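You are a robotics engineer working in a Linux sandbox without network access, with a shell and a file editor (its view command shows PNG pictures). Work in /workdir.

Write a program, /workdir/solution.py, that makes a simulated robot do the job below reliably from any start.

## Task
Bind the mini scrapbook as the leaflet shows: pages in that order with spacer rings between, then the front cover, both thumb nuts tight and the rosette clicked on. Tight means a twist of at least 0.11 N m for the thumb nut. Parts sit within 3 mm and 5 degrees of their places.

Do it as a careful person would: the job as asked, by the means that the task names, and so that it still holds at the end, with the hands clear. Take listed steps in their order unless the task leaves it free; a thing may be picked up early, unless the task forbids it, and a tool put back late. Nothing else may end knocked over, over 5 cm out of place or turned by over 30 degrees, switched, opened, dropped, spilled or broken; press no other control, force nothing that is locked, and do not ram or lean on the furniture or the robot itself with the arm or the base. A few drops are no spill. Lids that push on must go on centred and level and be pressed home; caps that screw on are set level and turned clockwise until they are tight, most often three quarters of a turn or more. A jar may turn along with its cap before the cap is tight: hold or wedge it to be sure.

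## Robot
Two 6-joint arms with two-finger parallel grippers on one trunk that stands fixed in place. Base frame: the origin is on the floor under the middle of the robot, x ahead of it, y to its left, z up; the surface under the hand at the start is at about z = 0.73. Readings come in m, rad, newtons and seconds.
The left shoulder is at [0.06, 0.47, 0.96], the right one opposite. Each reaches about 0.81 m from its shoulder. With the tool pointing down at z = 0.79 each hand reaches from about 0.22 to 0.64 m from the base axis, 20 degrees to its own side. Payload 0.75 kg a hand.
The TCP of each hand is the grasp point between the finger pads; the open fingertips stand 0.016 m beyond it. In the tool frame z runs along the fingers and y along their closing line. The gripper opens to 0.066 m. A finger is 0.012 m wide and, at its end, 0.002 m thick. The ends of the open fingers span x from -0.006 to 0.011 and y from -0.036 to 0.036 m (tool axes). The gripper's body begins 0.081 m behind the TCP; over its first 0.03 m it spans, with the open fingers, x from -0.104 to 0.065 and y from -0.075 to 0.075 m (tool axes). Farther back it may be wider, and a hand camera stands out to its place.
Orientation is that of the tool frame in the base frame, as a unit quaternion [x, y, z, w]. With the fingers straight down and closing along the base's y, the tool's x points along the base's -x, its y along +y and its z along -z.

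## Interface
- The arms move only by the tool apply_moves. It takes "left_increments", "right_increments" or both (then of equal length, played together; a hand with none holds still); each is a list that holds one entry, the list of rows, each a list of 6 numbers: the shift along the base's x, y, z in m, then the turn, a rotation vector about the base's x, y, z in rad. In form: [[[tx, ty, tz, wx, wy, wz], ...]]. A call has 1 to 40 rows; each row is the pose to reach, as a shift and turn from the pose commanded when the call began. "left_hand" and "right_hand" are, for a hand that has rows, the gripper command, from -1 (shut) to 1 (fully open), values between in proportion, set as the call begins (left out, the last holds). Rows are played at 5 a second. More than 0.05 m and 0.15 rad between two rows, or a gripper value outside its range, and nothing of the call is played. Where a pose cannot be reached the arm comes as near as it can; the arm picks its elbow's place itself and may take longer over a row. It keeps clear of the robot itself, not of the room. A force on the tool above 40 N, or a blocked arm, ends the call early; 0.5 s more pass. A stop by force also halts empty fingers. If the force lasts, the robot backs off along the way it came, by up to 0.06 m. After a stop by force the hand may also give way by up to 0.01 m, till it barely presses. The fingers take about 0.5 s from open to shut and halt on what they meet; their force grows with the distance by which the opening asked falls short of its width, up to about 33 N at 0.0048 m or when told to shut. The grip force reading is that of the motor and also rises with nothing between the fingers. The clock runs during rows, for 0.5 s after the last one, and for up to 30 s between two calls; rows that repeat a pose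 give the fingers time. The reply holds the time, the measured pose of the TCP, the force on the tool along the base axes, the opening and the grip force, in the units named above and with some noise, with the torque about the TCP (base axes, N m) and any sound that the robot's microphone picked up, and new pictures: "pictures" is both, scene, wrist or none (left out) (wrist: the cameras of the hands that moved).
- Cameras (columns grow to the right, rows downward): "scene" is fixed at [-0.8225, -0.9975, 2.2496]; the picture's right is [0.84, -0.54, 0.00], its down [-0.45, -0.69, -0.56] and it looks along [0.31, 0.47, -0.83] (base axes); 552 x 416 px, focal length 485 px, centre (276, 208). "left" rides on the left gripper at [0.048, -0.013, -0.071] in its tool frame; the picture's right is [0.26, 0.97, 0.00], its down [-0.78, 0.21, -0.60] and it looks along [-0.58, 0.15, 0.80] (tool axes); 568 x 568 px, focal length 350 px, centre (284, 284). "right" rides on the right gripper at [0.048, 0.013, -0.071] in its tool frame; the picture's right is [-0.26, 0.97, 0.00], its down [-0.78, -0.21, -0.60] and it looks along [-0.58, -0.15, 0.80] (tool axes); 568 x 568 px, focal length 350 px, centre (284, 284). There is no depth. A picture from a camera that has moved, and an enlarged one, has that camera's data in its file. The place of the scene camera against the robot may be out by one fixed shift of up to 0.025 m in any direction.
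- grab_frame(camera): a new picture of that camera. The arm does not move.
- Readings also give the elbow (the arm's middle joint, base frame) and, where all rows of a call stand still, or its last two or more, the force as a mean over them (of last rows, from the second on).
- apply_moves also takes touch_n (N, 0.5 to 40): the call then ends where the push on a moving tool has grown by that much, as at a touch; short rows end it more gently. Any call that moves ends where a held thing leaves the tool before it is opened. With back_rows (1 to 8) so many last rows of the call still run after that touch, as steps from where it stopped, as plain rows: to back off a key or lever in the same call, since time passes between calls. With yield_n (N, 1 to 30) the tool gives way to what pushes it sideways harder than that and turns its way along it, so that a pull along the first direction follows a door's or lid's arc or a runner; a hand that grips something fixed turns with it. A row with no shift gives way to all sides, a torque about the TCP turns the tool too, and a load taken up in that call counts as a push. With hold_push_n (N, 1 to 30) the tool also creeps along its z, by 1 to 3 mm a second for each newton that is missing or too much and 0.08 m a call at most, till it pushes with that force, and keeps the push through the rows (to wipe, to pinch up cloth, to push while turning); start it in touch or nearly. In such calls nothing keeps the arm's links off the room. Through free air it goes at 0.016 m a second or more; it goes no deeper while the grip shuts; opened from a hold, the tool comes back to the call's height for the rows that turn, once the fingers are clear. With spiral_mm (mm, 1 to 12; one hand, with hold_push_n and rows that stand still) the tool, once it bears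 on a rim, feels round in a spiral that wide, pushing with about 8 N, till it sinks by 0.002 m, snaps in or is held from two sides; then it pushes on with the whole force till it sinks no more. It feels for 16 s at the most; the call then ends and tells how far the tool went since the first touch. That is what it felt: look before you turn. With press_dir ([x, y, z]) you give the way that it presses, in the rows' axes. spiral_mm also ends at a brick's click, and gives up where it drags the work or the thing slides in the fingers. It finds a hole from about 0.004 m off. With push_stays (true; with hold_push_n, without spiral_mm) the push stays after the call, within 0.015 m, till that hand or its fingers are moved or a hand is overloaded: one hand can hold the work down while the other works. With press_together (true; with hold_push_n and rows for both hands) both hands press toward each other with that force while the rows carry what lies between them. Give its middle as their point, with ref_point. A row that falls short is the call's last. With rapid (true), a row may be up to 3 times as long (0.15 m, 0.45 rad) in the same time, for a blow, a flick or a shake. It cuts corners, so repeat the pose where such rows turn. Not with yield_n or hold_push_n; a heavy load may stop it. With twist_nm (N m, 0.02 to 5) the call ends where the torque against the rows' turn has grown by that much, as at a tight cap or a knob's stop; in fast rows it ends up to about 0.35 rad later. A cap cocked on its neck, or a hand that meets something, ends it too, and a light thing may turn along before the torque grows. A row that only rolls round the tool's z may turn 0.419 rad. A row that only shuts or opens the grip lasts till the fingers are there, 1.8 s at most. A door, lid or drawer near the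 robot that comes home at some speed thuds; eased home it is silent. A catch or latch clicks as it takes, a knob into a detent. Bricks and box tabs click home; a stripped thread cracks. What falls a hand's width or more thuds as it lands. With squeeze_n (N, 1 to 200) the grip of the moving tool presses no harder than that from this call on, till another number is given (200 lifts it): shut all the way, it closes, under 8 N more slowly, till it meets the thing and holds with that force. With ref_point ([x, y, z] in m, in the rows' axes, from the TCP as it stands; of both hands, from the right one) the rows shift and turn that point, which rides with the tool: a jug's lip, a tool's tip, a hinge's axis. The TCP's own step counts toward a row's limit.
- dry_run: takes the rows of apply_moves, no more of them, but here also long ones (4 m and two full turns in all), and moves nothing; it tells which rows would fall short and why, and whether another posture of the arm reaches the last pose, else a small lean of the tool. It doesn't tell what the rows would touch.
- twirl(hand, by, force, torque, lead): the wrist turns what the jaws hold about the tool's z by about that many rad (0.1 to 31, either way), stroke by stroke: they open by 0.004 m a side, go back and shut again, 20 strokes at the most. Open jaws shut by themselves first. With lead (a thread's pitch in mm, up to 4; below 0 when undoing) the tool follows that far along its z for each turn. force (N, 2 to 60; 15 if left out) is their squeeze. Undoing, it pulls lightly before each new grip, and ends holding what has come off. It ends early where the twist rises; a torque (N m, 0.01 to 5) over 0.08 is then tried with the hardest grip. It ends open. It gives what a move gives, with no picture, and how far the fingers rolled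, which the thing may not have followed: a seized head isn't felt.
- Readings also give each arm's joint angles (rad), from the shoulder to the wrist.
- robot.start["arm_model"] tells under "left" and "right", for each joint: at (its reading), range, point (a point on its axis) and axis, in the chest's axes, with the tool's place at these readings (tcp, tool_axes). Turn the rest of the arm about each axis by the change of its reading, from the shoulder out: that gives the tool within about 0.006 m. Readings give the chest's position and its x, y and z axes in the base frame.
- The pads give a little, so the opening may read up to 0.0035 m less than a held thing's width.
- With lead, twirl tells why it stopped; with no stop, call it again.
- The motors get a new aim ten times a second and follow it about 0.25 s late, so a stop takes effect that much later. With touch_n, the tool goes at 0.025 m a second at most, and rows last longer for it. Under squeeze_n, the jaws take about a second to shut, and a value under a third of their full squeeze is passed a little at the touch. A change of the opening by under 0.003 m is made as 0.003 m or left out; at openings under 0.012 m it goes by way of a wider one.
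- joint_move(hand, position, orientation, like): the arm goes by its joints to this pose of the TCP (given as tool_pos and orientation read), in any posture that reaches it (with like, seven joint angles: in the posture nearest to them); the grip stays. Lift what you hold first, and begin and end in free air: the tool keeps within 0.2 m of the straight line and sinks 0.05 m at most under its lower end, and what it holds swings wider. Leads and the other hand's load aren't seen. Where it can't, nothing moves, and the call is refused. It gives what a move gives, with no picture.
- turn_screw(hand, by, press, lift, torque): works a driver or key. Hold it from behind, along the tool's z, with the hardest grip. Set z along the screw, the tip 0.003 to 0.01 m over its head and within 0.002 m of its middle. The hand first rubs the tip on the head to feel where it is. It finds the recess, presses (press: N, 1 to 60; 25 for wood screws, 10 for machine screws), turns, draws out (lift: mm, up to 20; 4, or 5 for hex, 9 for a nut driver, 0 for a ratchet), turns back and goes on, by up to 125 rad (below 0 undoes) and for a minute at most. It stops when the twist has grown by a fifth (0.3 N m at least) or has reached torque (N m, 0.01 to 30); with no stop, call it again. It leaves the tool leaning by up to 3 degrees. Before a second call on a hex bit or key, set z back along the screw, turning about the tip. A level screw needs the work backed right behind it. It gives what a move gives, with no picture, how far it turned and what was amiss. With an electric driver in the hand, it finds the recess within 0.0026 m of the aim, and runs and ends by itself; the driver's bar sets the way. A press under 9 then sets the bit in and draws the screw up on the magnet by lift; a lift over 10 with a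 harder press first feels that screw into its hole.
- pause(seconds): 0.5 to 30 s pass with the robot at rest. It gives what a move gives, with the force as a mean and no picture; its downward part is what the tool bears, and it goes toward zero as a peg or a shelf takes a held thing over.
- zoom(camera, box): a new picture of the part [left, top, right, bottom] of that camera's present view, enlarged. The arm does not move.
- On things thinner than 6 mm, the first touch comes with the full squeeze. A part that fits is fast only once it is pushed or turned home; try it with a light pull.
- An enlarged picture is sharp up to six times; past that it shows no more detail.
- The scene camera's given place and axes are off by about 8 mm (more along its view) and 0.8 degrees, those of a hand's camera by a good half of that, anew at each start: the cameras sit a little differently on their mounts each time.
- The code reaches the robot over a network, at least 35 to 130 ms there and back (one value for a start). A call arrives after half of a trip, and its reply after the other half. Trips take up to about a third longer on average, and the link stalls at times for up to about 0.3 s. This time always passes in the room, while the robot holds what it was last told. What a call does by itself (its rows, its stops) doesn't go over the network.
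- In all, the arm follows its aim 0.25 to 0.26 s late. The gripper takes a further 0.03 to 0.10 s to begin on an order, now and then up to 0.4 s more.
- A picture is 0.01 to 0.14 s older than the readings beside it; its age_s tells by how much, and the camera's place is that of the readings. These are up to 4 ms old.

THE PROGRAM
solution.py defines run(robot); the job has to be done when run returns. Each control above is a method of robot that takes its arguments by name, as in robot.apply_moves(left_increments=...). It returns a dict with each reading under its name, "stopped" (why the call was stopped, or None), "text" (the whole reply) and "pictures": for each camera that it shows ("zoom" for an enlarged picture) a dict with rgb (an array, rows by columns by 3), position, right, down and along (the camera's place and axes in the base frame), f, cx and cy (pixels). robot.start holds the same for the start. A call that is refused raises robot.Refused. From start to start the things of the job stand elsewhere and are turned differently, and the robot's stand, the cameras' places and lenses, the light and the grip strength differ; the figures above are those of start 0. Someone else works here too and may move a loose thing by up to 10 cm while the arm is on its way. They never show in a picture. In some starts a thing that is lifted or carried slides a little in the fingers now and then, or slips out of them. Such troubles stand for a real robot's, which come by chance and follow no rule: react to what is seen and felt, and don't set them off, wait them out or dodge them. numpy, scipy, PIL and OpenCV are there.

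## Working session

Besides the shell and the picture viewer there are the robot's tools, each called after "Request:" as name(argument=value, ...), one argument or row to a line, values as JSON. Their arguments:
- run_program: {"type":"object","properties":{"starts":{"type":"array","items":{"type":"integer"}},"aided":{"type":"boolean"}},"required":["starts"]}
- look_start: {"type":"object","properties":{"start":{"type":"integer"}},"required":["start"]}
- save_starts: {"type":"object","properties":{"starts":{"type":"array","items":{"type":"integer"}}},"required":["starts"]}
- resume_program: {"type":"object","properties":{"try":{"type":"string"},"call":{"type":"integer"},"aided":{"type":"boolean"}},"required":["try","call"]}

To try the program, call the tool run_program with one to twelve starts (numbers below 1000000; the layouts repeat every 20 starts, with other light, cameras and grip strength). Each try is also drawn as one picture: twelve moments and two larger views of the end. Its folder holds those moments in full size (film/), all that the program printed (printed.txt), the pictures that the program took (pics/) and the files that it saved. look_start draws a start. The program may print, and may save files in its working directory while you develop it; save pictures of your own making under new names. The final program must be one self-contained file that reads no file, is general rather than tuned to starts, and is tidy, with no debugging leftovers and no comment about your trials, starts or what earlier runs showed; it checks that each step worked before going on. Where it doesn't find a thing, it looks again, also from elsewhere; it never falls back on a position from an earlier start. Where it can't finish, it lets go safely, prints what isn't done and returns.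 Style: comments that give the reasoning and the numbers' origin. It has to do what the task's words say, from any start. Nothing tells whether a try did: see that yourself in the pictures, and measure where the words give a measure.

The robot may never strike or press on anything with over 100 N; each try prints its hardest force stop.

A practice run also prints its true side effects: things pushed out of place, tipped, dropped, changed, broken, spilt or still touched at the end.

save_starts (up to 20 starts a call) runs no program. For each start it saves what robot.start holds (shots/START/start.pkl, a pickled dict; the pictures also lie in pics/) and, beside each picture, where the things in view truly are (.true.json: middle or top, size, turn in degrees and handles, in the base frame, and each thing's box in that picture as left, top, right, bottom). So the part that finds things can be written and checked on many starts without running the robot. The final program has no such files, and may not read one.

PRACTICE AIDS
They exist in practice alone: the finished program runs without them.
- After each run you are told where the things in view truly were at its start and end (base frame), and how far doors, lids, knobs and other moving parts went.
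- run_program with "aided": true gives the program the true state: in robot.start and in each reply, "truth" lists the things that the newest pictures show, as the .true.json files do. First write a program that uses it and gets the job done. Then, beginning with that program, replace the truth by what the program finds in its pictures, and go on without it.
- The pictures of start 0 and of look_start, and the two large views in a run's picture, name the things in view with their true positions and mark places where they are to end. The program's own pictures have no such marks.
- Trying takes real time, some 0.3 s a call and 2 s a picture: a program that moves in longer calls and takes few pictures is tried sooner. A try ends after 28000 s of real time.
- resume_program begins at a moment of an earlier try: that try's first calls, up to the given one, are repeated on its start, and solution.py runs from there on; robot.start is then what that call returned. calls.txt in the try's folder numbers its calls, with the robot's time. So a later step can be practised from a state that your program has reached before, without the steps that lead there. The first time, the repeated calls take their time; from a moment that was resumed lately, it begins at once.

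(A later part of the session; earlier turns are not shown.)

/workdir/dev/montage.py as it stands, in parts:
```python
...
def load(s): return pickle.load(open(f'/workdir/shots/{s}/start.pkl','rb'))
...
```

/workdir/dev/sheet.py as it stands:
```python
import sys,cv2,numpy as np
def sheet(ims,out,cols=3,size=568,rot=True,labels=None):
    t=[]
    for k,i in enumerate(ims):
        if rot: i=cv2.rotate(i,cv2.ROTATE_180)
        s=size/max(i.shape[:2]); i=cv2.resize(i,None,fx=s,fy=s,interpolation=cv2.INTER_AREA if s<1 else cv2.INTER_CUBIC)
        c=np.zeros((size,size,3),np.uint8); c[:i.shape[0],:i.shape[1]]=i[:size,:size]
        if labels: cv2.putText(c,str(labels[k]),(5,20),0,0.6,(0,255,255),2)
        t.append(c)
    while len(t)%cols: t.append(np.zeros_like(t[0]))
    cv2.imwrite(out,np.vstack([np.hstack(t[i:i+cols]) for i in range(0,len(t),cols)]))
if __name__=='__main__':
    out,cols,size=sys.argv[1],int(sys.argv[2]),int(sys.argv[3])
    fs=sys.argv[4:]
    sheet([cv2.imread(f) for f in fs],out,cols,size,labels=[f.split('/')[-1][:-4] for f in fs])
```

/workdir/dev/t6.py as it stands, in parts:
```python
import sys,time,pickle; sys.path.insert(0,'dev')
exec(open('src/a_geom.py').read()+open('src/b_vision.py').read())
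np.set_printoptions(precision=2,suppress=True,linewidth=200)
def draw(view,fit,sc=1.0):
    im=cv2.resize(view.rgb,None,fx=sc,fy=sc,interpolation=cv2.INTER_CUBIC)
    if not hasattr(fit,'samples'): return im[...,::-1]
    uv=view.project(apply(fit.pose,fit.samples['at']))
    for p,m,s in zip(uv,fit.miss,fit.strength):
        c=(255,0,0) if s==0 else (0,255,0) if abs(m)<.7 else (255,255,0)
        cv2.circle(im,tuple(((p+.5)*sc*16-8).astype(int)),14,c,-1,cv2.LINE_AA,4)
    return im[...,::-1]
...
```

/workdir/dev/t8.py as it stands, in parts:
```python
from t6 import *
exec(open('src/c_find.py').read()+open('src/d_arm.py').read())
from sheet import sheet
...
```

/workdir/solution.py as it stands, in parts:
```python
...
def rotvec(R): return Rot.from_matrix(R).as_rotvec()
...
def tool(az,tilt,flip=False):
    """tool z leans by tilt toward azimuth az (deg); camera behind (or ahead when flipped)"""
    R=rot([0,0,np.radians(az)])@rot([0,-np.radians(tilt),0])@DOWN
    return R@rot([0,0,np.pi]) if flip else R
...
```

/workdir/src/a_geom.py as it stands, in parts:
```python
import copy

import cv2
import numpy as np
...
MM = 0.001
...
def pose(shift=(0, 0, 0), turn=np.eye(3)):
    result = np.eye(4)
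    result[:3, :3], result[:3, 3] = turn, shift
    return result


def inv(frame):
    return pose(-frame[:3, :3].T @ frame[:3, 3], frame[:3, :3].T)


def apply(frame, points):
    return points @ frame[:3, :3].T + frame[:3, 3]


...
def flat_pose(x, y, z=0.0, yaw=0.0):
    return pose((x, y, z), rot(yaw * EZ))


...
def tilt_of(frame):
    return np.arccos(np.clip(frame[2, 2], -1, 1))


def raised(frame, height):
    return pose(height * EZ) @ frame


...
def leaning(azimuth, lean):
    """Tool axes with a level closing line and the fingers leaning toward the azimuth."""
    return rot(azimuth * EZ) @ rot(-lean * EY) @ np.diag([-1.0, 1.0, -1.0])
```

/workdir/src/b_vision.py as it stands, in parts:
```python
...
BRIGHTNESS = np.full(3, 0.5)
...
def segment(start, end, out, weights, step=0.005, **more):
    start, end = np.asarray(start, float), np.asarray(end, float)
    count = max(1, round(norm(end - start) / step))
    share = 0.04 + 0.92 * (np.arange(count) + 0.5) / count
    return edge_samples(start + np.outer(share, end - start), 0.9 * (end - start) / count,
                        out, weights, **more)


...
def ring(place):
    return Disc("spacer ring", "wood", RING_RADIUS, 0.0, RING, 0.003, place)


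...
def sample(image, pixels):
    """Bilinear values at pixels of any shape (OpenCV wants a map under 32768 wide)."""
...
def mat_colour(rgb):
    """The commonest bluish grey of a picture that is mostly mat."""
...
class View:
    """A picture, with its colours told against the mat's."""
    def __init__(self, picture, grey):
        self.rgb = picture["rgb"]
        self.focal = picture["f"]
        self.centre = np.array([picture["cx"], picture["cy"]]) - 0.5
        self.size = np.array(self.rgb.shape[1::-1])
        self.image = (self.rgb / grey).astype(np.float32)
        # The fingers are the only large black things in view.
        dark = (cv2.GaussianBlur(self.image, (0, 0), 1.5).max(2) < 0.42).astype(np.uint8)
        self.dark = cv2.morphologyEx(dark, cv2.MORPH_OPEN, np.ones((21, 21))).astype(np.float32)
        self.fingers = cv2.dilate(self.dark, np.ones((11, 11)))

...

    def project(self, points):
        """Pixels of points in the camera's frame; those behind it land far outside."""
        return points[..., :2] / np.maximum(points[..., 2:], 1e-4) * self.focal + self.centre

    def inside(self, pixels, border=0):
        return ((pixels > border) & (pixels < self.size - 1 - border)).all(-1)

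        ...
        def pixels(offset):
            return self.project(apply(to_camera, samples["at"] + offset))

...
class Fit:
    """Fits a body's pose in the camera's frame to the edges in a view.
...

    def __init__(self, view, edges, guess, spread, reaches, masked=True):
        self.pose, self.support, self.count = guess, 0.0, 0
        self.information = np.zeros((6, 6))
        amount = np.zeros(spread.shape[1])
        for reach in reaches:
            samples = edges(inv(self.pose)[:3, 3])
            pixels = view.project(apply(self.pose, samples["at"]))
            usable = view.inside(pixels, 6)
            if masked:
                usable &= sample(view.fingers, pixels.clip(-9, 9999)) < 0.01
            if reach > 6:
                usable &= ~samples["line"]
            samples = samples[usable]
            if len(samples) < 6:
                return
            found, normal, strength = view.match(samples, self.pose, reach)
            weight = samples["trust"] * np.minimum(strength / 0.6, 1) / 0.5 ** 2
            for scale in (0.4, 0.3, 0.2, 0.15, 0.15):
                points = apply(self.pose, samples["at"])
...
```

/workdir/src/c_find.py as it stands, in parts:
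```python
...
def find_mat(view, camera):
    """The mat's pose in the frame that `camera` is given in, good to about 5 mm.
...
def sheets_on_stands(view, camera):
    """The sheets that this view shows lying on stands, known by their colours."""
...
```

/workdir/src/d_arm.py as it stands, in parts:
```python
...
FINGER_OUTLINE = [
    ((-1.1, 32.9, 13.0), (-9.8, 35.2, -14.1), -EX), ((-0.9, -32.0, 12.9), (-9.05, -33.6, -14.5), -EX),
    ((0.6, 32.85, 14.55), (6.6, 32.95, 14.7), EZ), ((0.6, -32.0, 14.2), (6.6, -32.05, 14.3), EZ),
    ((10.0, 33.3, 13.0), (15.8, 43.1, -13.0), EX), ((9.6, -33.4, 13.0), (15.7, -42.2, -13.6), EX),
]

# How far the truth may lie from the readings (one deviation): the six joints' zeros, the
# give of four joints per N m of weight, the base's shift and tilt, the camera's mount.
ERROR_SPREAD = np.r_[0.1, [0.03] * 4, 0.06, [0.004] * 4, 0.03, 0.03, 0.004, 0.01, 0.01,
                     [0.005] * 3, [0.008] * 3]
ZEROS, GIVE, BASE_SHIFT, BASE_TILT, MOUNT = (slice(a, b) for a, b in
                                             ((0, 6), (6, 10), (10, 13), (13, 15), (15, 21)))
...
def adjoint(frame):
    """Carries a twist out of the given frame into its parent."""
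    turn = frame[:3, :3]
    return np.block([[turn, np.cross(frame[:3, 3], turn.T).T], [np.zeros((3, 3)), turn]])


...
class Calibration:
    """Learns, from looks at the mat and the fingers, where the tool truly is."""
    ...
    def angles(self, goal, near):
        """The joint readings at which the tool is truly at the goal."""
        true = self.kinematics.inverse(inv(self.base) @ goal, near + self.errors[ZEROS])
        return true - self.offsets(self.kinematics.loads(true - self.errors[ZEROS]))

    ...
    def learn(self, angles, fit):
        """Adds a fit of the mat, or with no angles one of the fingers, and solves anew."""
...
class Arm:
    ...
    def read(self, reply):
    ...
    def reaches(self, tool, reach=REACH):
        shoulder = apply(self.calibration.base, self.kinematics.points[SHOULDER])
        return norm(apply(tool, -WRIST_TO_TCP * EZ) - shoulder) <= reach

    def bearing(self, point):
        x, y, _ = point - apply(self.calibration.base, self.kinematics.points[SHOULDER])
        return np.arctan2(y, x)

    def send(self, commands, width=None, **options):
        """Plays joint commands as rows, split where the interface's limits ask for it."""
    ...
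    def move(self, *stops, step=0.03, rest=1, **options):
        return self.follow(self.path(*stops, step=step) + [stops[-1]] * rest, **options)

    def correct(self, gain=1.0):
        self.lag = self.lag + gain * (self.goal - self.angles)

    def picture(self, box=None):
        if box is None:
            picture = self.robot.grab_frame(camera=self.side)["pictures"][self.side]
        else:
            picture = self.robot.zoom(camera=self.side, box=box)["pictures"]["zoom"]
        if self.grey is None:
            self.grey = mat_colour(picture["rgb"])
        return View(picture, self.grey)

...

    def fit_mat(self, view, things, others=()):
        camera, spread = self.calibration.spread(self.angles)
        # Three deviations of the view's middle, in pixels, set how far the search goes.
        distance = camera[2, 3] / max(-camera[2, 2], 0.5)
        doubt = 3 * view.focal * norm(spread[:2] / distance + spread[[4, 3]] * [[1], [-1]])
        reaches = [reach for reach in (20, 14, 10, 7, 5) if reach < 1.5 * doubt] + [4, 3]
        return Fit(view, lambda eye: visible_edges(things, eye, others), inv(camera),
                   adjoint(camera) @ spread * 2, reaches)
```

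View /workdir/dev/a.png

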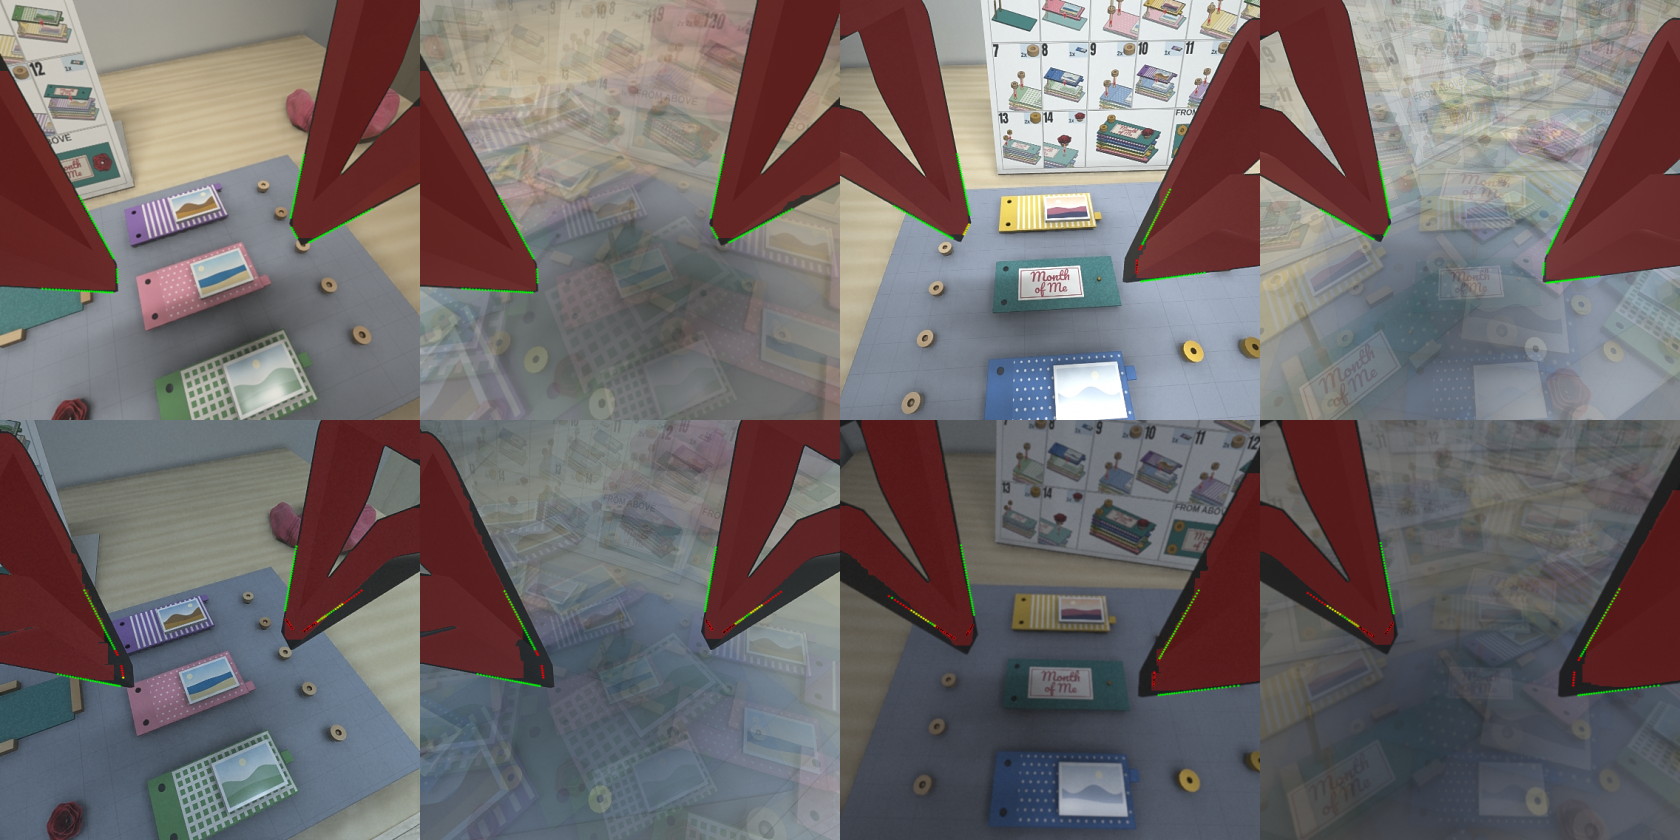

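```bash
cd /workdir; python3 - <<'E'
s=open('src/b_vision.py').read()
a=s.index("        # The fingers are the only large black"); b=s.index("    def project(self")
s=s[:a]+"""        self.fingers = np.zeros(self.rgb.shape[:2], np.float32)

    def hide(self, corners):
        \"\"\"Marks the outline of a convex body, given in the camera's frame, as finger.\"\"\"
        hull = cv2.convexHull(self.project(corners).clip(-30000, 30000).astype(np.int32))
        cv2.fillConvexPoly(self.fingers, hull, 1.0)

"""+s[b:]
open('src/b_vision.py','w').write(s)
s=open('src/a_geom.py').read().replace("import copy\n\n",""); open('src/a_geom.py','w').write(s)
s=open('src/d_arm.py').read()
a=s.index("        if self.grey is None:"); b=s.index("    def fit_mat(self")
s=s[:a]+'''        return self.view(picture)

    def view(self, picture):
        if self.grey is None:
            self.grey = mat_colour(picture["rgb"])
        view = View(picture, self.grey)
        margin = 1.2 * MM + 1.5 * np.sqrt(np.diag(self.calibration.covariance)[MOUNT][:3].max())
        for side in (-1, 1):
            corners = np.array([(x + (margin if x > 0 else -margin),
                                 side * (self.width / 2 + y + (margin if y else -margin)),
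                                 z + margin * (z > 0)) for x, y, z in FINGER])
            view.hide(apply(inv(self.calibration.mount), corners))
        return view

    def fit_fingers(self, views):
        """Fits the open fingers in the mean of several views, where all else blurs away."""
        view = View({"rgb": np.mean([view.rgb for view in views], 0), "f": views[0].focal,
                     "cx": views[0].centre[0] + 0.5, "cy": views[0].centre[1] + 0.5}, self.grey)
        mirror = np.array([1, -self.sign, 1]) * MM
        samples = np.concatenate([segment(start * mirror, end * mirror, out, -0.7 * BRIGHTNESS, MM)
                                  for start, end, out in FINGER_OUTLINE])
        mount = self.calibration.mount
        # The mount may be 10 mm off, which is 40 pixels.
        return Fit(view, lambda eye: samples, inv(mount), adjoint(mount) * ERROR_SPREAD[MOUNT],
                   (60, 40, 20, 10, 5, 3))

'''+s[b:]
s=s.replace("# How far the truth may lie","""# A wedge round one finger, from the same outline: x, distance behind its pad, z.
FINGER = MM * np.array([(-1.3, 0, 15.5), (9.3, 0, 15.5), (-1.3, 2, 15.5), (9.3, 2, 15.5),
                        (-24, 0, -55), (24, 0, -55), (-24, 27, -55), (24, 27, -55)])

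# How far the truth may lie""")
open('src/d_arm.py','w').write(s)
s=open('src/b_vision.py').read()
s=s.replace("reaches, masked=True)","reaches)").replace("""            usable = view.inside(pixels, 6)
            if masked:
                usable &= sample(view.fingers, pixels.clip(-9, 9999)) < 0.01
""","""            usable = view.inside(pixels, 6) & (sample(view.fingers, pixels.clip(-9, 9999)) < 0.01)
""")
open('src/b_vision.py','w').write(s)
E
cat > dev/t9.py <<'E'
from t6 import *
exec(open('src/c_find.py').read()+open('src/d_arm.py').read())
from sheet import sheet
class R0: pass
ims=[]
for s in (0,10,6):
  R=pickle.load(open(f'runs/005_start{s}/log.pkl','rb')); r=R0(); r.start=R['start']
  for side,idx in (('right',[0,2,4,7]),('left',[59,61,63,66])):
    a=Arm(r,side); pics=[R['log'][i]['pic'] for i in idx]
    f=a.fit_fingers([a.view(p) for p in pics]); a.calibration.learn(None,f); v=a.view(pics[0])
    im=draw(v,f).copy(); im[v.fingers>0,2]+=60; ims.append(im); print(f.support,a.calibration.errors[MOUNT]*1000,np.sqrt(np.diag(a.calibration.covariance))[MOUNT]*1000)
sheet(ims[2:],'dev/a.png',4,420)
from montage import load
o=[]
for s in range(20):
  r=R0(); r.start=load(s)
  for side in('left','right'):
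    a=Arm(r,side); a.grey=np.array([110,115,125.]); f=a.fit_fingers([a.view(r.start['pictures'][side])]); o.append(round(float(f.support),2))
print(o)
E
python3 dev/t9.py
```

```text
1.0 [-2.28 -0.01  9.5  -4.1  -5.69 -0.43] [0.42 0.3  0.22 3.21 4.07 1.56]
1.0 [ 1.67  0.12 -1.6   1.52 -2.41 -0.48] [0.51 0.36 0.24 3.67 4.63 1.63]
1.0 [ 0.02  1.    4.02 -4.41 -3.38 -0.03] [0.46 0.33 0.23 3.43 4.3  1.62]
1.0 [-2.59  1.03 -7.3  -5.78 -1.53 -2.14] [0.55 0.4  0.26 3.86 4.77 1.69]
1.0 [  0.52  -2.15 -11.09   6.64   0.55   0.76] [0.61 0.43 0.26 4.1  5.17 1.75]
1.0 [ 0.86 -1.18 -2.4   6.    4.84 -3.48] [0.53 0.37 0.24 3.78 4.78 1.65]
[0.98, 1.0, 1.0, 1.0, 0.99, 1.0, 1.0, 0.99, 0.99, 0.99, 0.99, 0.98, 0.94, 0.99, 1.0, 0.99, 1.0, 0.98, 1.0, 1.0, 1.0, 1.0, 1.0, 1.0, 1.0, 1.0, 1.0, 0.99, 1.0, 1.0, 1.0, 1.0, 1.0, 1.0, 0.99, 0.99, 1.0, 1.0, 0.98, 0.98]
```

View /workdir/dev/a.png

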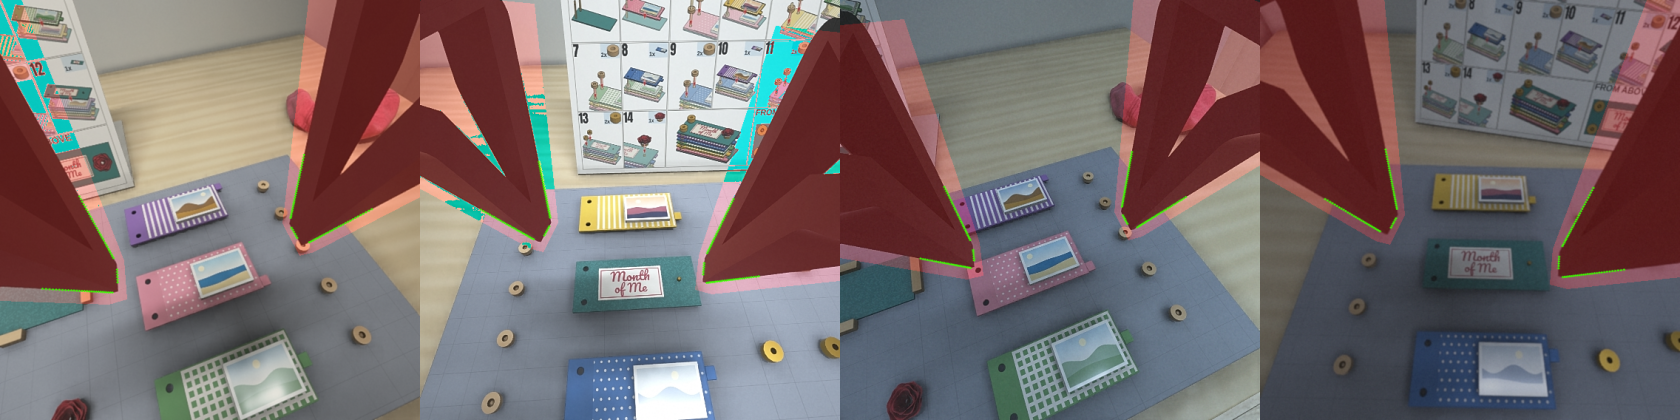

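```bash
cd /workdir; cat > src/e_job.py <<'E'
# ---------------------------------------------------------------------------
# The job
# ---------------------------------------------------------------------------
TRAVEL = 0.105      # TCP height at which fingers and load clear the posts by 25 mm


class Unfinished(Exception):
    """A step could not be done."""


class Job:
    def __init__(self, robot):
        self.robot = robot
        self.left, self.right = Arm(robot, "left"), Arm(robot, "right")
        self.arms = self.right, self.left
        self.mat = Mat()
        self.supply = [ring(flat_pose(x, y, RING_STAND_HEIGHT)) for x, y in RING_STANDS]
        self.book = []

    @property
    def things(self):
        return [self.mat, *self.supply, *self.book]

    def other(self, arm):
        return self.left if arm is self.right else self.right

    def over(self, arm, point, azimuth, lean=0.0):
        """The tool at a point, leaning at least as asked and as far as the reach needs."""
        while lean < np.radians(50) and not arm.reaches(pose(point, leaning(azimuth, lean))):
            lean += 0.02
        return pose(point, leaning(azimuth, lean))

    def travel(self, arm, goal, height=TRAVEL, **options):
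        """Up, across and down."""
        start = arm.aim
        stops = [raised(end, height - end[2, 3]) for end in (start, goal) if end[2, 3] < height]
        return arm.move(*stops, goal, **options)

    def park(self, arm):
        """Over the arm's own end of the table, well clear of the other's work."""
        goal = arm.calibration.base @ pose((0.33, 0.36 * arm.sign, MAT_HEIGHT + 0.17),
                                           leaning(-0.4 * arm.sign, 0.0))
        self.travel(arm, goal, step=0.045, rest=0)

    def look(self, arm):
        """Takes a picture and learns the arm's errors from the kit in it."""
        view = arm.picture()
        fit = arm.fit_mat(view, self.things)
        if fit.support > 0.5 and fit.count > 60:
            arm.calibration.learn(arm.angles, fit)
        return view

    def find_kit(self, arm):
        """Looks for the mat from above until the three sheets on this side are seen."""
        first = arm.view(self.robot.start["pictures"][arm.side])
        for x, y in ((0.30, 0.2), (0.36, 0.2), (0.26, 0.28), (0.30, 0.12), (0.40, 0.28), (0.24, 0.15)):
            arm.move(pose((x, y * arm.sign, 0.23), leaning(0.0, 0.0)), step=0.045, rest=2)
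            arm.grey = None
            view = arm.picture()
            if not arm.calibration.looks:
                fingers = arm.fit_fingers([first, view])
                if fingers.support < 0.8:
                    continue
                arm.calibration.learn(None, fingers)
            mat = find_mat(view, raised(arm.camera, MAT_HEIGHT))
            sheets = [sheet for sheet in sheets_on_stands(view, inv(mat) @ raised(arm.camera, MAT_HEIGHT))
                      if sheet.place[1, 3] * arm.sign > 0]
            if len(sheets) == 3:
                arm.calibration.nominal_base = inv(mat)
                fit = arm.fit_mat(view, self.things + sheets)
                if fit.support > 0.6:
                    arm.calibration.learn(arm.angles, fit)
                    self.supply += sheets
                    return
                arm.calibration.nominal_base = pose(-MAT_HEIGHT * EZ)
        raise Unfinished("the kit was not found")

    def survey(self, arm):
        """Looks from postures like those of the work: over the stands and at the posts."""
        for x, y, z, turn, lean in ((-0.04, 0.12, 0.17, 0, 0), (-0.10, 0.22, 0.09, 40, 0),
                                    (-0.10, 0.30, 0.07, 0, 15), (0.05, 0.29, 0.08, -40, 25),
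                                    (0.04, 0.20, 0.09, 0, 10), (-0.07, 0.03, 0.10, 0, 0),
                                    (0.01, 0.03, 0.11, -35, 25), (0.01, 0.03, 0.11, 25, 25)):
            point = np.array([x, y * arm.sign, z])
            azimuth = arm.bearing(point) + np.radians(turn) * arm.sign
            self.travel(arm, self.over(arm, point, azimuth, np.radians(lean)), z, step=0.045, rest=2)
            self.look(arm)


E
cat > dev/hook.py <<'E'

import pickle, time
np.set_printoptions(precision=2, suppress=True, linewidth=200)
def err(arm, goal=None):
    g = arm.aim if goal is None else goal; t = arm.tool
    return np.r_[(t[:3,3]-g[:3,3])*1000, np.degrees(rotvec(t[:3,:3]@g[:3,:3].T))]
def save(job, name):
    r = job.robot; job.robot = job.left.robot = job.right.robot = None
    pickle.dump(job, open(name, 'wb')); job.robot = job.left.robot = job.right.robot = r
_learn = Calibration.learn
def learn(self, angles, fit):
    before = None if angles is None else self.tool(angles)
    _learn(self, angles, fit)
    if angles is not None: print('look sup %.2f n %d shift' % (fit.support, fit.count), (self.tool(angles)[:3,3]-before[:3,3])*1000)
Calibration.learn = learn
E
cat > dev/x1.py <<'E'
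def run(robot):
    job = Job(robot); R = job.right
    job.park(job.left); job.find_kit(R); job.survey(R)
    print(R.calibration.errors*1000)
    p = POSTS[1]+[0,0,.09]; G = job.over(R, p, R.bearing(p), np.radians(20))
    rng = np.random.default_rng(0)
    for variant in range(3):
      for k in range(4):
        off = rng.uniform(-.04,.04,2)-.02
        R.move(pose((*off,.03))@G); R.move(raised(G,.03)); print('arrive', err(R), 'lag', R.lag*1000)
        out=[]
        for h in (20,14,10,7,5,4,3,2,1,0,-1,-2,-3,-4):
            if variant==0 and not R.rising: R.correct(0.7)
            if variant==1 and not R.rising:
                T=R.aim; T[:3,3]+=0.7*(R.aim[:3,3]-R.tool[:3,3]); R.lag+=R.calibration.angles(T,R.goal)-R.goal
            if variant==2 and h in (14,10,7): R.correct(1.0)
            R.move(raised(G,h*MM),rest=0); out.append(err(R))
        print(variant); print(np.round(np.array(out).T[:5],1))
E
cat > build.sh <<'E'
#!/bin/sh
cd /workdir; cat src/[a-y]_*.py > solution.py; if [ -n "$1" ]; then cat dev/hook.py "$@" >> solution.py; else cat src/z_*.py >> solution.py; fi; python3 -m py_compile solution.py
E
chmod +x build.sh; ./build.sh dev/x1.py
```

```text
(no output)
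```

Request:
run_program(
  starts=[0],
  aided=true,
)

```text
start 0: the program ran to its end; ended at 192 s after 211 calls; force stops 0; side effects: none; picture: runs/008_start0/film.png
truly, at the start (base frame, m): photo page middle [0.433, -0.22, 0.759], turned -90.0 degrees; spacer ring middle [0.333, 0.3, 0.757], turned -90.0 degrees; spacer ring middle [0.333, -0.34, 0.757], turned -90.0 degrees; photo page middle [0.533, 0.17, 0.759], turned -90.0 degrees; spacer ring middle [0.383, 0.3, 0.757], turned -90.0 degrees; spacer ring middle [0.383, -0.34, 0.757], turned -90.0 degrees; photo page middle [0.333, -0.22, 0.759], turned -90.0 degrees; spacer ring middle [0.433, -0.34, 0.757], turned -90.0 degrees; photo page middle [0.333, 0.17, 0.759], turned -90.0 degrees; spacer ring middle [0.483, -0.34, 0.757], turned -90.0 degrees; photo page middle [0.533, -0.22, 0.759], turned -90.0 degrees; spacer ring middle [0.533, -0.34, 0.757], turned -90.0 degrees; front cover middle [0.433, 0.17, 0.758], turned -90.0 degrees; thumb nut middle [0.358, 0.045, 0.753], turned 90.0 degrees; thumb nut middle [0.34, -0.013, 0.753], turned 114.0 degrees; snap rosette middle [0.358, -0.082, 0.757], turned 90.0 degrees
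truly, at the end (base frame, m): photo page middle [0.433, -0.22, 0.759], turned -90.0 degrees; spacer ring middle [0.333, 0.3, 0.757], turned -90.0 degrees; photo page middle [0.533, 0.17, 0.759], turned -90.0 degrees; spacer ring middle [0.383, 0.3, 0.757], turned -90.0 degrees; photo page middle [0.333, -0.22, 0.759], turned -90.0 degrees; photo page middle [0.333, 0.17, 0.759], turned -90.0 degrees; photo page middle [0.533, -0.22, 0.759], turned -90.0 degrees; front cover middle [0.433, 0.17, 0.758], turned -90.0 degrees; thumb nut middle [0.358, 0.045, 0.753], turned 90.0 degrees; thumb nut middle [0.34, -0.013, 0.753], turned 114.0 degrees; snap rosette middle [0.358, -0.082, 0.757], turned 90.0 degrees; back cover middle [0.478, -0.025, 0.778], turned -90.0 degrees; binding board middle [0.433, -0.02, 0.744], turned -90.0 degrees; mini scrapbook leaflet middle [0.743, -0.128, 0.863], turned -82.0 degrees
3 -0.1 -2.7 -1.9  0.1  0.4  0.6  0.6  1.4  0.7]
 [ 1.1  1.1  1.1  0.9  1.1  1.1  0.9  0.9  0.9  0.9  0.9  1.1  1.1  1.1]
 [-0.9 -0.9 -0.9 -0.7 -0.9 -0.8 -0.6 -0.6 -0.7 -0.7 -0.6 -0.8 -0.8 -0.9]]
arrive [ 0.26 -2.57 -2.46  1.05 -1.09 -0.01] lag [  2.67 -10.08  30.22 -19.15 -47.99  16.35]
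1
[[-0.   0.2  0.8  1.3  0.3  0.1 -0.  -1.1 -0.8 -0.8  0.2 -0.   1.  -1.4]
 [-1.4 -0.9  0.8  1.7  0.3 -0.  -0.  -0.8 -0.1 -0.1  1.3  1.3  2.1 -0.8]
 [-1.5 -0.1 -0.5  1.6 -1.6 -1.7 -0.9 -3.2 -0.9  0.3  4.1  3.9  3.6 -4.5]
 [ 0.8  0.6  0.9  1.1  1.1  0.9  0.9  0.7  0.9  0.9  1.1  1.1  1.4  1.1]
 [-0.7 -0.6 -0.6 -0.9 -0.8 -0.7 -0.7 -0.6 -0.6 -0.6 -0.9 -0.9 -1.2 -0.8]]
arrive [ 1.17 -2.37 -2.55  1.22 -0.87 -0.1 ] lag [  2.68 -14.87  41.7  -19.01 -54.68  16.11]
2
[[ 2.  -0.6 -0.3 -0.2  0.6  0.7  0.7  0.1  0.2  0.1  0.1  0.1  0.1  0.1]
 [-1.3 -1.6 -0.3  0.2  1.1  1.3  1.5  0.9  1.1  1.1  1.3  1.2  1.2  1.4]
 [ 1.6 -5.1 -1.   2.1  3.3  4.1  4.9  2.7  3.5  4.2  5.1  4.5  5.3  5.3]
 [ 1.4 -0.3 -0.3 -0.3  0.1  0.1  0.2  0.1  0.2  0.2  0.2  0.2  0.2  0.2]
 [-1.   0.3 -0.   0.  -0.3 -0.4 -0.5 -0.3 -0.4 -0.4 -0.4 -0.4 -0.4 -0.4]]
arrive [-1.22  1.44 -0.03  0.32 -0.21 -0.06] lag [  7.16  10.13 -27.88 -20.11   9.01  19.73]
2
[[-0.3 -0.4 -0.1 -0.3 -0.2  0.  -0.4 -0.4 -0.3 -0.5 -0.1 -0.2 -0.2 -0. ]
 [ 2.4  0.2  0.1  0.1  0.1 -0.2 -0.5 -0.5 -0.5 -0.8 -0.5 -0.5 -0.9 -0.6]
 [ 6.1 -0.8  0.4  0.   0.5 -0.3 -0.8 -0.4 -1.5 -1.7 -0.9 -0.5 -1.  -0. ]
 [ 0.7  0.1 -0.1 -0.1  0.1  0.1 -0.1 -0.1 -0.1 -0.1 -0.1 -0.1 -0.1 -0.1]
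 [-0.5  0.   0.1  0.1  0.   0.   0.1  0.1  0.1  0.2  0.1  0.2  0.2  0.1]]
arrive [-0.52 -1.96 -4.16 -0.47  0.08  0.04] lag [  3.52  17.84 -27.58 -20.17  12.96  10.82]
2
[[ 0.3  0.8  1.3 -0.4 -0.1 -0.6 -0.7 -0.8 -0.9 -1.3 -1.4 -1.4 -1.5 -1.5]
 [-1.4 -0.9 -0.4  0.2  0.3  0.2  0.2  0.2  0.2 -0.2 -0.4 -0.3 -0.3 -0.2]
 [ 0.4 -1.6  1.2 -1.1 -0.  -0.7 -0.8 -0.1 -0.4 -2.  -2.8 -1.9 -2.2 -1.5]
 [-0.3 -0.3 -0.1  0.1  0.2  0.2  0.2  0.2  0.2  0.   0.   0.   0.   0. ]
 [-0.1  0.  -0.2  0.3  0.3  0.3  0.4  0.4  0.2  0.4  0.4  0.4  0.4  0.4]]
arrive [-2.67  0.21 -5.52  0.35  0.28  0.01] lag [  6.06  14.88 -20.29  -8.94   2.87   9.74]
2
[[-1.5 -1.7 -1.8  0.8  1.3  1.8  1.5  1.6  2.   2.1  2.1  2.   2.2  2.6]
 [ 1.5 -0.1 -0.6  1.7  1.9  1.6  1.2  1.1  1.5  1.3  1.4  1.2  1.2  1.4]
 [-0.3 -2.1 -2.5  1.4  3.4  3.   2.   2.8  3.9  3.4  3.6  3.7  4.2  3.6]
 [ 0.5 -0.2 -0.4  0.2  0.4  0.3  0.2  0.2  0.3  0.3  0.3  0.3  0.3  0.3]
 [ 0.1  0.2  0.5 -0.1 -0.3 -0.4 -0.2 -0.2 -0.4 -0.4 -0.4 -0.3 -0.4 -0.4]]
```

```bash
cd /workdir; head -62 runs/008_start0/printed.txt; sed -n '60,64p' runs/008_start0/calls.txt | cut -c1-400
```

```text
look sup 0.92 n 488 shift [ 3.36 -5.34 -0.85]
look sup 0.87 n 527 shift [ 2.72 -3.11  0.51]
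look sup 0.94 n 510 shift [ 0.42 -0.91 -0.11]
look sup 0.92 n 507 shift [ 0.43  0.14 -0.09]
look sup 0.93 n 323 shift [-0.02 -0.66 -0.26]
look sup 0.96 n 198 shift [0.11 0.06 0.12]
look sup 0.91 n 496 shift [-0.11  0.07 -0.18]
look sup 0.92 n 570 shift [-0.17  0.05 -0.  ]
look sup 0.85 n 257 shift [ 0.02  0.04 -0.05]
[-38.46   0.78   2.84  16.48 -11.87 -45.62   0.17  -0.43  -0.42  -2.32  -6.05   0.83  -0.61  -1.07  -4.28  -2.47   0.28   9.6   -0.68  -5.58  -0.82]
arrive [-0.53 -3.1  -8.28  0.2   0.93  0.52] lag [  0.  15. -10.   0.   0.   0.]
0
[[-0.7 -0.3  0.1  0.8  0.  -0.8 -0.9  0.   0.2  0.7 -0.3 -1.2 -0.9  0.6]
 [-0.6 -0.3  0.1  1.2  0.1 -0.8 -0.9  0.2  0.4  1.3  1.  -0.1 -0.1 -0.8]
 [-0.9 -1.7  0.3  1.1 -2.9 -4.7 -3.7  1.5  3.2  4.8  1.6 -1.1 -0.  -0.9]
 [-0.  -0.2 -0.2  0.2  0.1 -0.1 -0.2 -0.1 -0.   0.2  0.1  0.1  0.1 -0.3]
 [ 0.1  0.3  0.2 -0.  -0.   0.1  0.1  0.1 -0.  -0.3 -0.1  0.   0.1 -0.1]]
arrive [ 2.57  1.35 -1.75  0.07 -0.28 -0.47] lag [  5.18  14.28 -32.11 -27.92  12.83  25.52]
0
[[ 1.2  0.5 -0.8 -0.8  0.3  0.6  0.5 -0.3 -0.2  0.1  0.1 -0.4 -0.6 -0.7]
 [ 0.6 -0.2 -1.6 -1.5 -0.4 -0.3 -0.5 -0.4 -0.1  0.4  0.6  0.1  0.2  0.2]
 [ 0.9 -0.6 -2.6  0.2  1.3  0.9  1.6  0.9 -0.5  0.2  1.1 -4.3 -3.5 -2.6]
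 [-0.1 -0.1 -0.3 -0.3  0.3  0.2  0.2  0.  -0.3 -0.  -0.  -0.1 -0.1 -0.1]
 [-0.   0.1  0.1  0.1 -0.2 -0.1 -0.3  0.   0.3  0.1  0.1 -0.2 -0.2 -0. ]]
arrive [-1.48  2.4   9.26  0.38 -0.15 -0.39] lag [  6.35   4.37 -27.6  -18.29  16.55  19.39]
0
[[-3.  -2.2  0.5  0.8  1.4  0.4  0.4  0.9  0.5  0.3 -1.3 -1.7 -1.3 -0.6]
 [-0.2 -1.  -1.2 -0.2  1.8  0.7  0.6 -0.9 -0.8 -0.8  0.1  0.3  1.   0.6]
 [ 4.   1.7 -0.5 -0.1  2.  -0.8  0.2 -3.5 -2.8 -1.9 -3.3 -2.5  0.7  1.8]
 [ 0.2  0.2 -0.1 -0.1  0.4 -0.1 -0.1 -0.3 -0.1 -0.1 -0.3 -0.2 -0.1 -0.1]
 [ 0.1  0.1 -0.  -0.  -0.2  0.2  0.2  0.1  0.1  0.1 -0.1  0.1  0.1  0.1]]
arrive [-0.93  0.56  7.2   0.6  -0.37  0.11] lag [  2.59  -1.19 -29.16 -14.26  11.13   9.83]
0
[[-0.2  1.9  1.8  0.7 -0.5  0.7  0.7  0.1 -0.6 -2.  -2.  -1.4 -0.7 -0.6]
 [ 1.7 -0.1 -1.1 -1.  -1.2 -0.   0.1  0.6 -0.2 -1.6  0.4  0.2  0.8  0.9]
 [ 7.9  2.5  0.9 -0.6 -3.8 -1.6 -0.6 -2.6 -3.7 -7.7 -3.3 -1.5  1.1  2.4]
 [ 0.7  0.2  0.  -0.1 -0.4 -0.2 -0.2  0.  -0.1 -0.4 -0.1 -0.2 -0.1 -0.1]
 [-0.3 -0.1 -0.3 -0.   0.3  0.2  0.1  0.1  0.2  0.2  0.3  0.2 -0.  -0. ]]
arrive [ 2.84  2.78 14.72  1.19 -0.99 -0.16] lag [  2.64  -8.01 -26.5  -19.53   6.64  17.02]
1
[[ 2.2  1.7  0.7  0.9  0.5  0.1 -0.5 -1.1 -0.6 -0.6 -0.5 -0.7  0.1  0.2]
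 [ 1.   1.  -0.3  0.1 -0.1 -0.5 -0.  -0.6  0.2  0.4 -0.   0.2  0.5  0.6]
 [14.1  7.7  2.2  0.9  0.4 -0.8 -0.2 -3.6 -1.5 -0.4 -0.4  0.2  0.1  1. ]
 [ 0.9  1.2  1.2  1.3  1.3  1.3  1.3  1.   1.1  1.1  1.1  1.   1.1  1.1]
 [-1.  -1.1 -1.1 -1.1 -1.1 -1.1 -1.  -0.8 -0.9 -0.9 -0.9 -0.8 -0.9 -0.9]]
arrive [ 2.25 -1.05 -2.46  0.99 -1.    0.12] lag [  3.37  -7.42  16.96 -19.77 -37.42  17.64]
1
[[ 2.1  0.  -1.3 -1.5 -0.3 -0.2 -0.   0.2  0.6  0.3 -0.9 -0.9 -0.8  0.2]
 [-0.2  0.6 -0.6 -1.   0.4  0.6  0.8  0.8  1.2  1.  -0.5 -0.6 -0.6 -0. ]
 [ 5.   1.6 -1.4 -1.6 -1.6 -0.6  0.7  0.9  1.9  1.  -2.9 -2.2 -1.2  1.9]
 [ 1.3  1.3  1.   0.8  1.   1.   1.   1.   1.1  1.1  0.9  0.9  0.9  1. ]
 [-1.2 -1.2 -1.1 -0.9 -1.  -1.  -1.  -1.  -1.2 -1.2 -0.9 -0.9 -0.9 -1. ]]
arrive [ 3.43 -2.81  1.54  0.92 -0.72 -0.14] lag [  2.04 -10.54  16.58 -18.99 -33.9   15.89]
1
[[ 2.   0.  -0.3 -0.9 -0.6 -0.7 -0.9 -0.5 -0.1 -0.3 -0.5  0.1  0.3  0.4]
 [-0.1  0.6  0.3 -0.4  0.1 -0.1 -0.3  0.2  0.6  0.5  0.6  0.5  0.6  1. ]
 [ 4.7  1.9  0.9 -1.7  0.3 -0.1 -2.7 -1.9  0.1  0.4  0.6  0.6  1.4  0.7]
 [ 1.1  1.1  1.1  0.9  1.1  1.1  0.9  0.9  0.9  0.9  0.9  1.1  1.1  1.1]
 [-0.9 -0.9 -0.9 -0.7 -0.9 -0.8 -0.6 -0.6 -0.7 -0.7 -0.6 -0.8 -0.8 -0.9]]
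arrive [ 0.26 -2.57 -2.46  1.05 -1.09 -0.01] lag [  2.67 -10.08  30.22 -19.15 -47.99  16.35]
1
[[-0.   0.2  0.8  1.3  0.3  0.1 -0.  -1.1 -0.8 -0.8  0.2 -0.   1.  -1.4]
60 62.3 s apply_moves
61 63.1 s apply_moves
62 63.9 s apply_moves
63 64.7 s apply_moves
64 65.5 s apply_moves
```

```bash
cd /workdir
python3 - <<'E'
s=open('/workdir/src/d_arm.py').read()
s=s.replace('''    def picture(self, box=None):''','''    def steer(self, point, gains):
        """Shifts later commands by a share of what a point of the tool misses its aim by."""
        shift = (apply(self.aim, point) - apply(self.tool, point)) * gains
        self.lag = self.lag + self.calibration.angles(pose(shift) @ self.aim, self.goal) - self.goal

    def set_width(self, width, rows=3, **options):
        return self.send([self.command] * rows, width, **options)

    def picture(self, box=None):''')
open('/workdir/src/d_arm.py','w').write(s)
E
cat > src/f_work.py <<'E'
    def grip(self, arm, local, places, azimuths, depth, lean=0.0):
        """Tool poses that hold a thing's point `local` at each of its places.

        All have the same lean, so that the thing stays level. The fingers' lowest corner
        lies `depth` under that point.
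        """
        while True:
            pad = np.array([3.5 * MM, 0, 16 * MM - (depth - 6.5 * MM * np.sin(lean)) / np.cos(lean)])
            tools = [pose(apply(place, local), leaning(azimuth, lean)) @ pose(-pad)
                     for place, azimuth in zip(places, azimuths)]
            if lean > np.radians(48) or all(arm.reaches(raised(tool, height)) for tool in tools
                                            for height in (0, TRAVEL - tool[2, 3])):
                return tools
            lean += 0.02

    def approach(self, arm, goal, point, heights):
        """Steps down toward the goal, taking out the joints' lag on the way."""
        for index, height in enumerate(heights):
            arm.move(raised(goal, height), rest=0)
            log('  appr', round(height * 1000), err(arm), arm.force)
            if index < 2:
                arm.correct(0.8)
            else:
                arm.steer(point, (0.6, 0.6, 0.4))

    def sink(self, arm, goal, point, height, preload):
        """Goes on down in small steps until the point is at the goal or bears on something."""
        for _ in range(30):
            left = apply(arm.tool, point)[2] - apply(goal, point)[2]
            if left < 0.7 * MM:
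                return True
            height = max(height - 1.5 * MM, left - preload)
            arm.move(raised(goal, height), rest=0)
            log('  sink', round(height * 1000, 1), err(arm, goal), arm.force)
            arm.steer(point, (0.5, 0.5, 0))
        return False

E
cat >> dev/hook.py <<'E'
def log(*a): print(*a)
PICS=[]
def snap(job, arm, tag, zoom=None, **kw):
    v = arm.picture(zoom); cv2.imwrite('s%02d_%s.png' % (len(PICS), tag), v.rgb[..., ::-1])
    PICS.append(dict(tag=tag, side=arm.side, rgb=v.rgb, f=v.focal, c=v.centre, angles=arm.angles, tool=arm.tool, cam=arm.camera, width=arm.width, grey=arm.grey, **kw))
    pickle.dump(PICS, open('pics.pkl','wb')); return v
def truth(rep):
    T = rep.get('truth') or []; T = T if isinstance(T, list) else T['things']
    return [(t['name'][:6], t['centre'], t['yaw'], t['tilt']) for t in T]
E
cat > dev/x2.py <<'E'
def run(robot):
    job = Job(robot); R = job.right
    job.park(job.left); job.find_kit(R); job.survey(R); save(job,'job.pkl')
    Z=[184,150,384,350]
    def do(thing, local, seat, azs, depth, opening, squeeze, key, down):
        pick, put = job.grip(R, local, [thing.place, seat], azs, depth, np.radians(10))
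        print(thing.name,'lean', np.degrees(np.pi-tilt_of(pick)))
        point = apply(inv(pick)@thing.place, local)
        job.travel(R, raised(pick,.035), width=opening); job.look(R)
        job.approach(R, pick, point, MM*np.array([22,14,8,4])); job.sink(R,pick,point,4*MM,8*MM)
        R.set_width(0, 7, squeeze_n=squeeze); print('closed', R.width, R.reply['right_grasp_force'], err(R,pick))
        held = inv(R.tool)@thing.place; job.supply.remove(thing)
        snap(job,R,'closed',held=held)
        R.move(raised(pick,.04),step=.01); print('lifted',R.width,err(R)); snap(job,R,'lifted',held=held); snap(job,R,'liftedz',Z,held=held)
        # centre in jaws
        c = apply(held, local); held = pose((0,-c[1],0))@held
        yaw = 0 if isinstance(thing,Sheet) else azs[1]-azs[0]
        put = seat@flat_pose(0,0,0,yaw)@inv(held); top = raised(put, POST_TOP-seat[2,3]); point=apply(held,key)
        job.travel(R, raised(top,.03)); snap(job,R,'hover',held=held)
        job.approach(R, top, point, MM*np.array([20,12,7,4])); snap(job,R,'near',held=held); snap(job,R,'nearz',Z,held=held)
        ok = job.sink(R, raised(top,-5*MM), point, 9*MM, 12*MM); print('engaged',ok); snap(job,R,'engaged',held=held)
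        if ok:
            job.approach(R, put, point, [h for h in MM*np.array([40,30,20,12,6,3]) if down<h<POST_TOP-seat[2,3]-8*MM])
            if not down: job.sink(R,put,point,3*MM,5*MM)
            snap(job,R,'down',held=held)
            R.set_width(opening); print('open',err(R,put)); R.move(raised(top,.03),step=.01); print('up',err(R)); snap(job,R,'after')
        print([t for t in truth(R.reply) if abs(t[1][1]+.02)<.1 and t[1][0]>.4])
    pink=[t for t in job.supply if t.colour=='pink'][0]
    do(pink, np.array([0,.040,SHEET/2]), flat_pose(*JIG[:2],SHEET), [np.pi/2]*2, 5.5*MM, .066, 12, np.array([0,.056,0]), 0)
    for i in (1,0):
        r=job.supply[1 if i else 2]; p=POSTS[i]
        do(r, np.array([0,0,RING/2]), flat_pose(*p[:2],2*SHEET), [R.bearing(r.place[:3,3]), R.bearing(p)+.2], 7*MM, .026, 25, np.zeros(3), 25*MM)
E
./build.sh dev/x2.py
```

```text
(no output)
```

Request:
run_program(
  starts=[0],
  aided=true,
)

```text
start 0: the program crashed; ended at 26 s after 19 calls; force stops 0; side effects: none; picture: runs/009_start0/film.png
truly, at the start (base frame, m): photo page middle [0.433, -0.22, 0.759], turned -90.0 degrees; spacer ring middle [0.333, 0.3, 0.757], turned -90.0 degrees; spacer ring middle [0.333, -0.34, 0.757], turned -90.0 degrees; photo page middle [0.533, 0.17, 0.759], turned -90.0 degrees; spacer ring middle [0.383, 0.3, 0.757], turned -90.0 degrees; spacer ring middle [0.383, -0.34, 0.757], turned -90.0 degrees; photo page middle [0.333, -0.22, 0.759], turned -90.0 degrees; spacer ring middle [0.433, -0.34, 0.757], turned -90.0 degrees; photo page middle [0.333, 0.17, 0.759], turned -90.0 degrees; spacer ring middle [0.483, -0.34, 0.757], turned -90.0 degrees; photo page middle [0.533, -0.22, 0.759], turned -90.0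 degrees; spacer ring middle [0.533, -0.34, 0.757], turned -90.0 degrees; front cover middle [0.433, 0.17, 0.758], turned -90.0 degrees; thumb nut middle [0.358, 0.045, 0.753], turned 90.0 degrees; thumb nut middle [0.34, -0.013, 0.753], turned 114.0 degrees; snap rosette middle [0.358, -0.082, 0.757], turned 90.0 degrees
truly, at the end (base frame, m): photo page middle [0.433, -0.22, 0.759], turned -90.0 degrees; spacer ring middle [0.333, 0.3, 0.757], turned -90.0 degrees; photo page middle [0.533, 0.17, 0.759], turned -90.0 degrees; spacer ring middle [0.383, 0.3, 0.757], turned -90.0 degrees; photo page middle [0.333, -0.22, 0.759], turned -90.0 degrees; photo page middle [0.333, 0.17, 0.759], turned -90.0 degrees; photo page middle [0.533, -0.22, 0.759], turned -90.0 degrees; front cover middle [0.433, 0.17, 0.758], turned -90.0 degrees; thumb nut middle [0.358, 0.045, 0.753], turned 90.0 degrees; thumb nut middle [0.34, -0.013, 0.753], turned 114.0 degrees; snap rosette middle [0.358, -0.082, 0.757], turned 90.0 degrees; back cover middle [0.478, -0.025, 0.778], turned -90.0 degrees; binding board middle [0.433, -0.02, 0.744], turned -90.0 degrees; mini scrapbook leaflet middle [0.743, -0.128, 0.863], turned -82.0 degrees
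look sup 0.92 n 488 shift [ 3.36 -5.34 -0.85]
look sup 0.87 n 527 shift [ 2.72 -3.11  0.51]
look sup 0.93 n 505 shift [ 0.47 -0.9  -0.14]
look sup 0.93 n 505 shift [0.42 0.09 0.04]
look sup 0.93 n 331 shift [-0.01 -0.87 -0.07]
look sup 0.97 n 201 shift [ 0.09 -0.01  0.14]
look sup 0.90 n 489 shift [-0.09  0.1  -0.19]
look sup 0.91 n 555 shift [-0.22  0.09 -0.09]
look sup 0.86 n 254 shift [0.12 0.01 0.  ]
Traceback (most recent call last):
  File "solution.py", line 913, in run
    job.park(job.left); job.find_kit(R); job.survey(R); save(job,'job.pkl')
                                                        ~~~~^^^^^^^^^^^^^^^
  File "solution.py", line 895, in save
    pickle.dump(job, open(name, 'wb')); job.robot = job.left.robot = job.right.robot = r
    ~~~~~~~~~~~^^^^^^^^^^^^^^^^^^^^^^^
_pickle.PicklingError: Can't pickle <class '<run_path>.Job'>: import of module '<run_path>' failed
```

```bash
cd /workdir; cat >> dev/hook.py <<'E'
import sys, types
_m = sys.modules['sol'] = types.ModuleType('sol')
for _k, _v in list(globals().items()):
    if isinstance(_v, type) and _v.__module__ == __name__: _v.__module__ = 'sol'; setattr(_m, _k, _v)
def load_job(robot, name):
    job = pickle.load(open(name, 'rb')); job.robot = job.left.robot = job.right.robot = robot; return job
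E
./build.sh dev/x2.py
```

```text
(no output)
```

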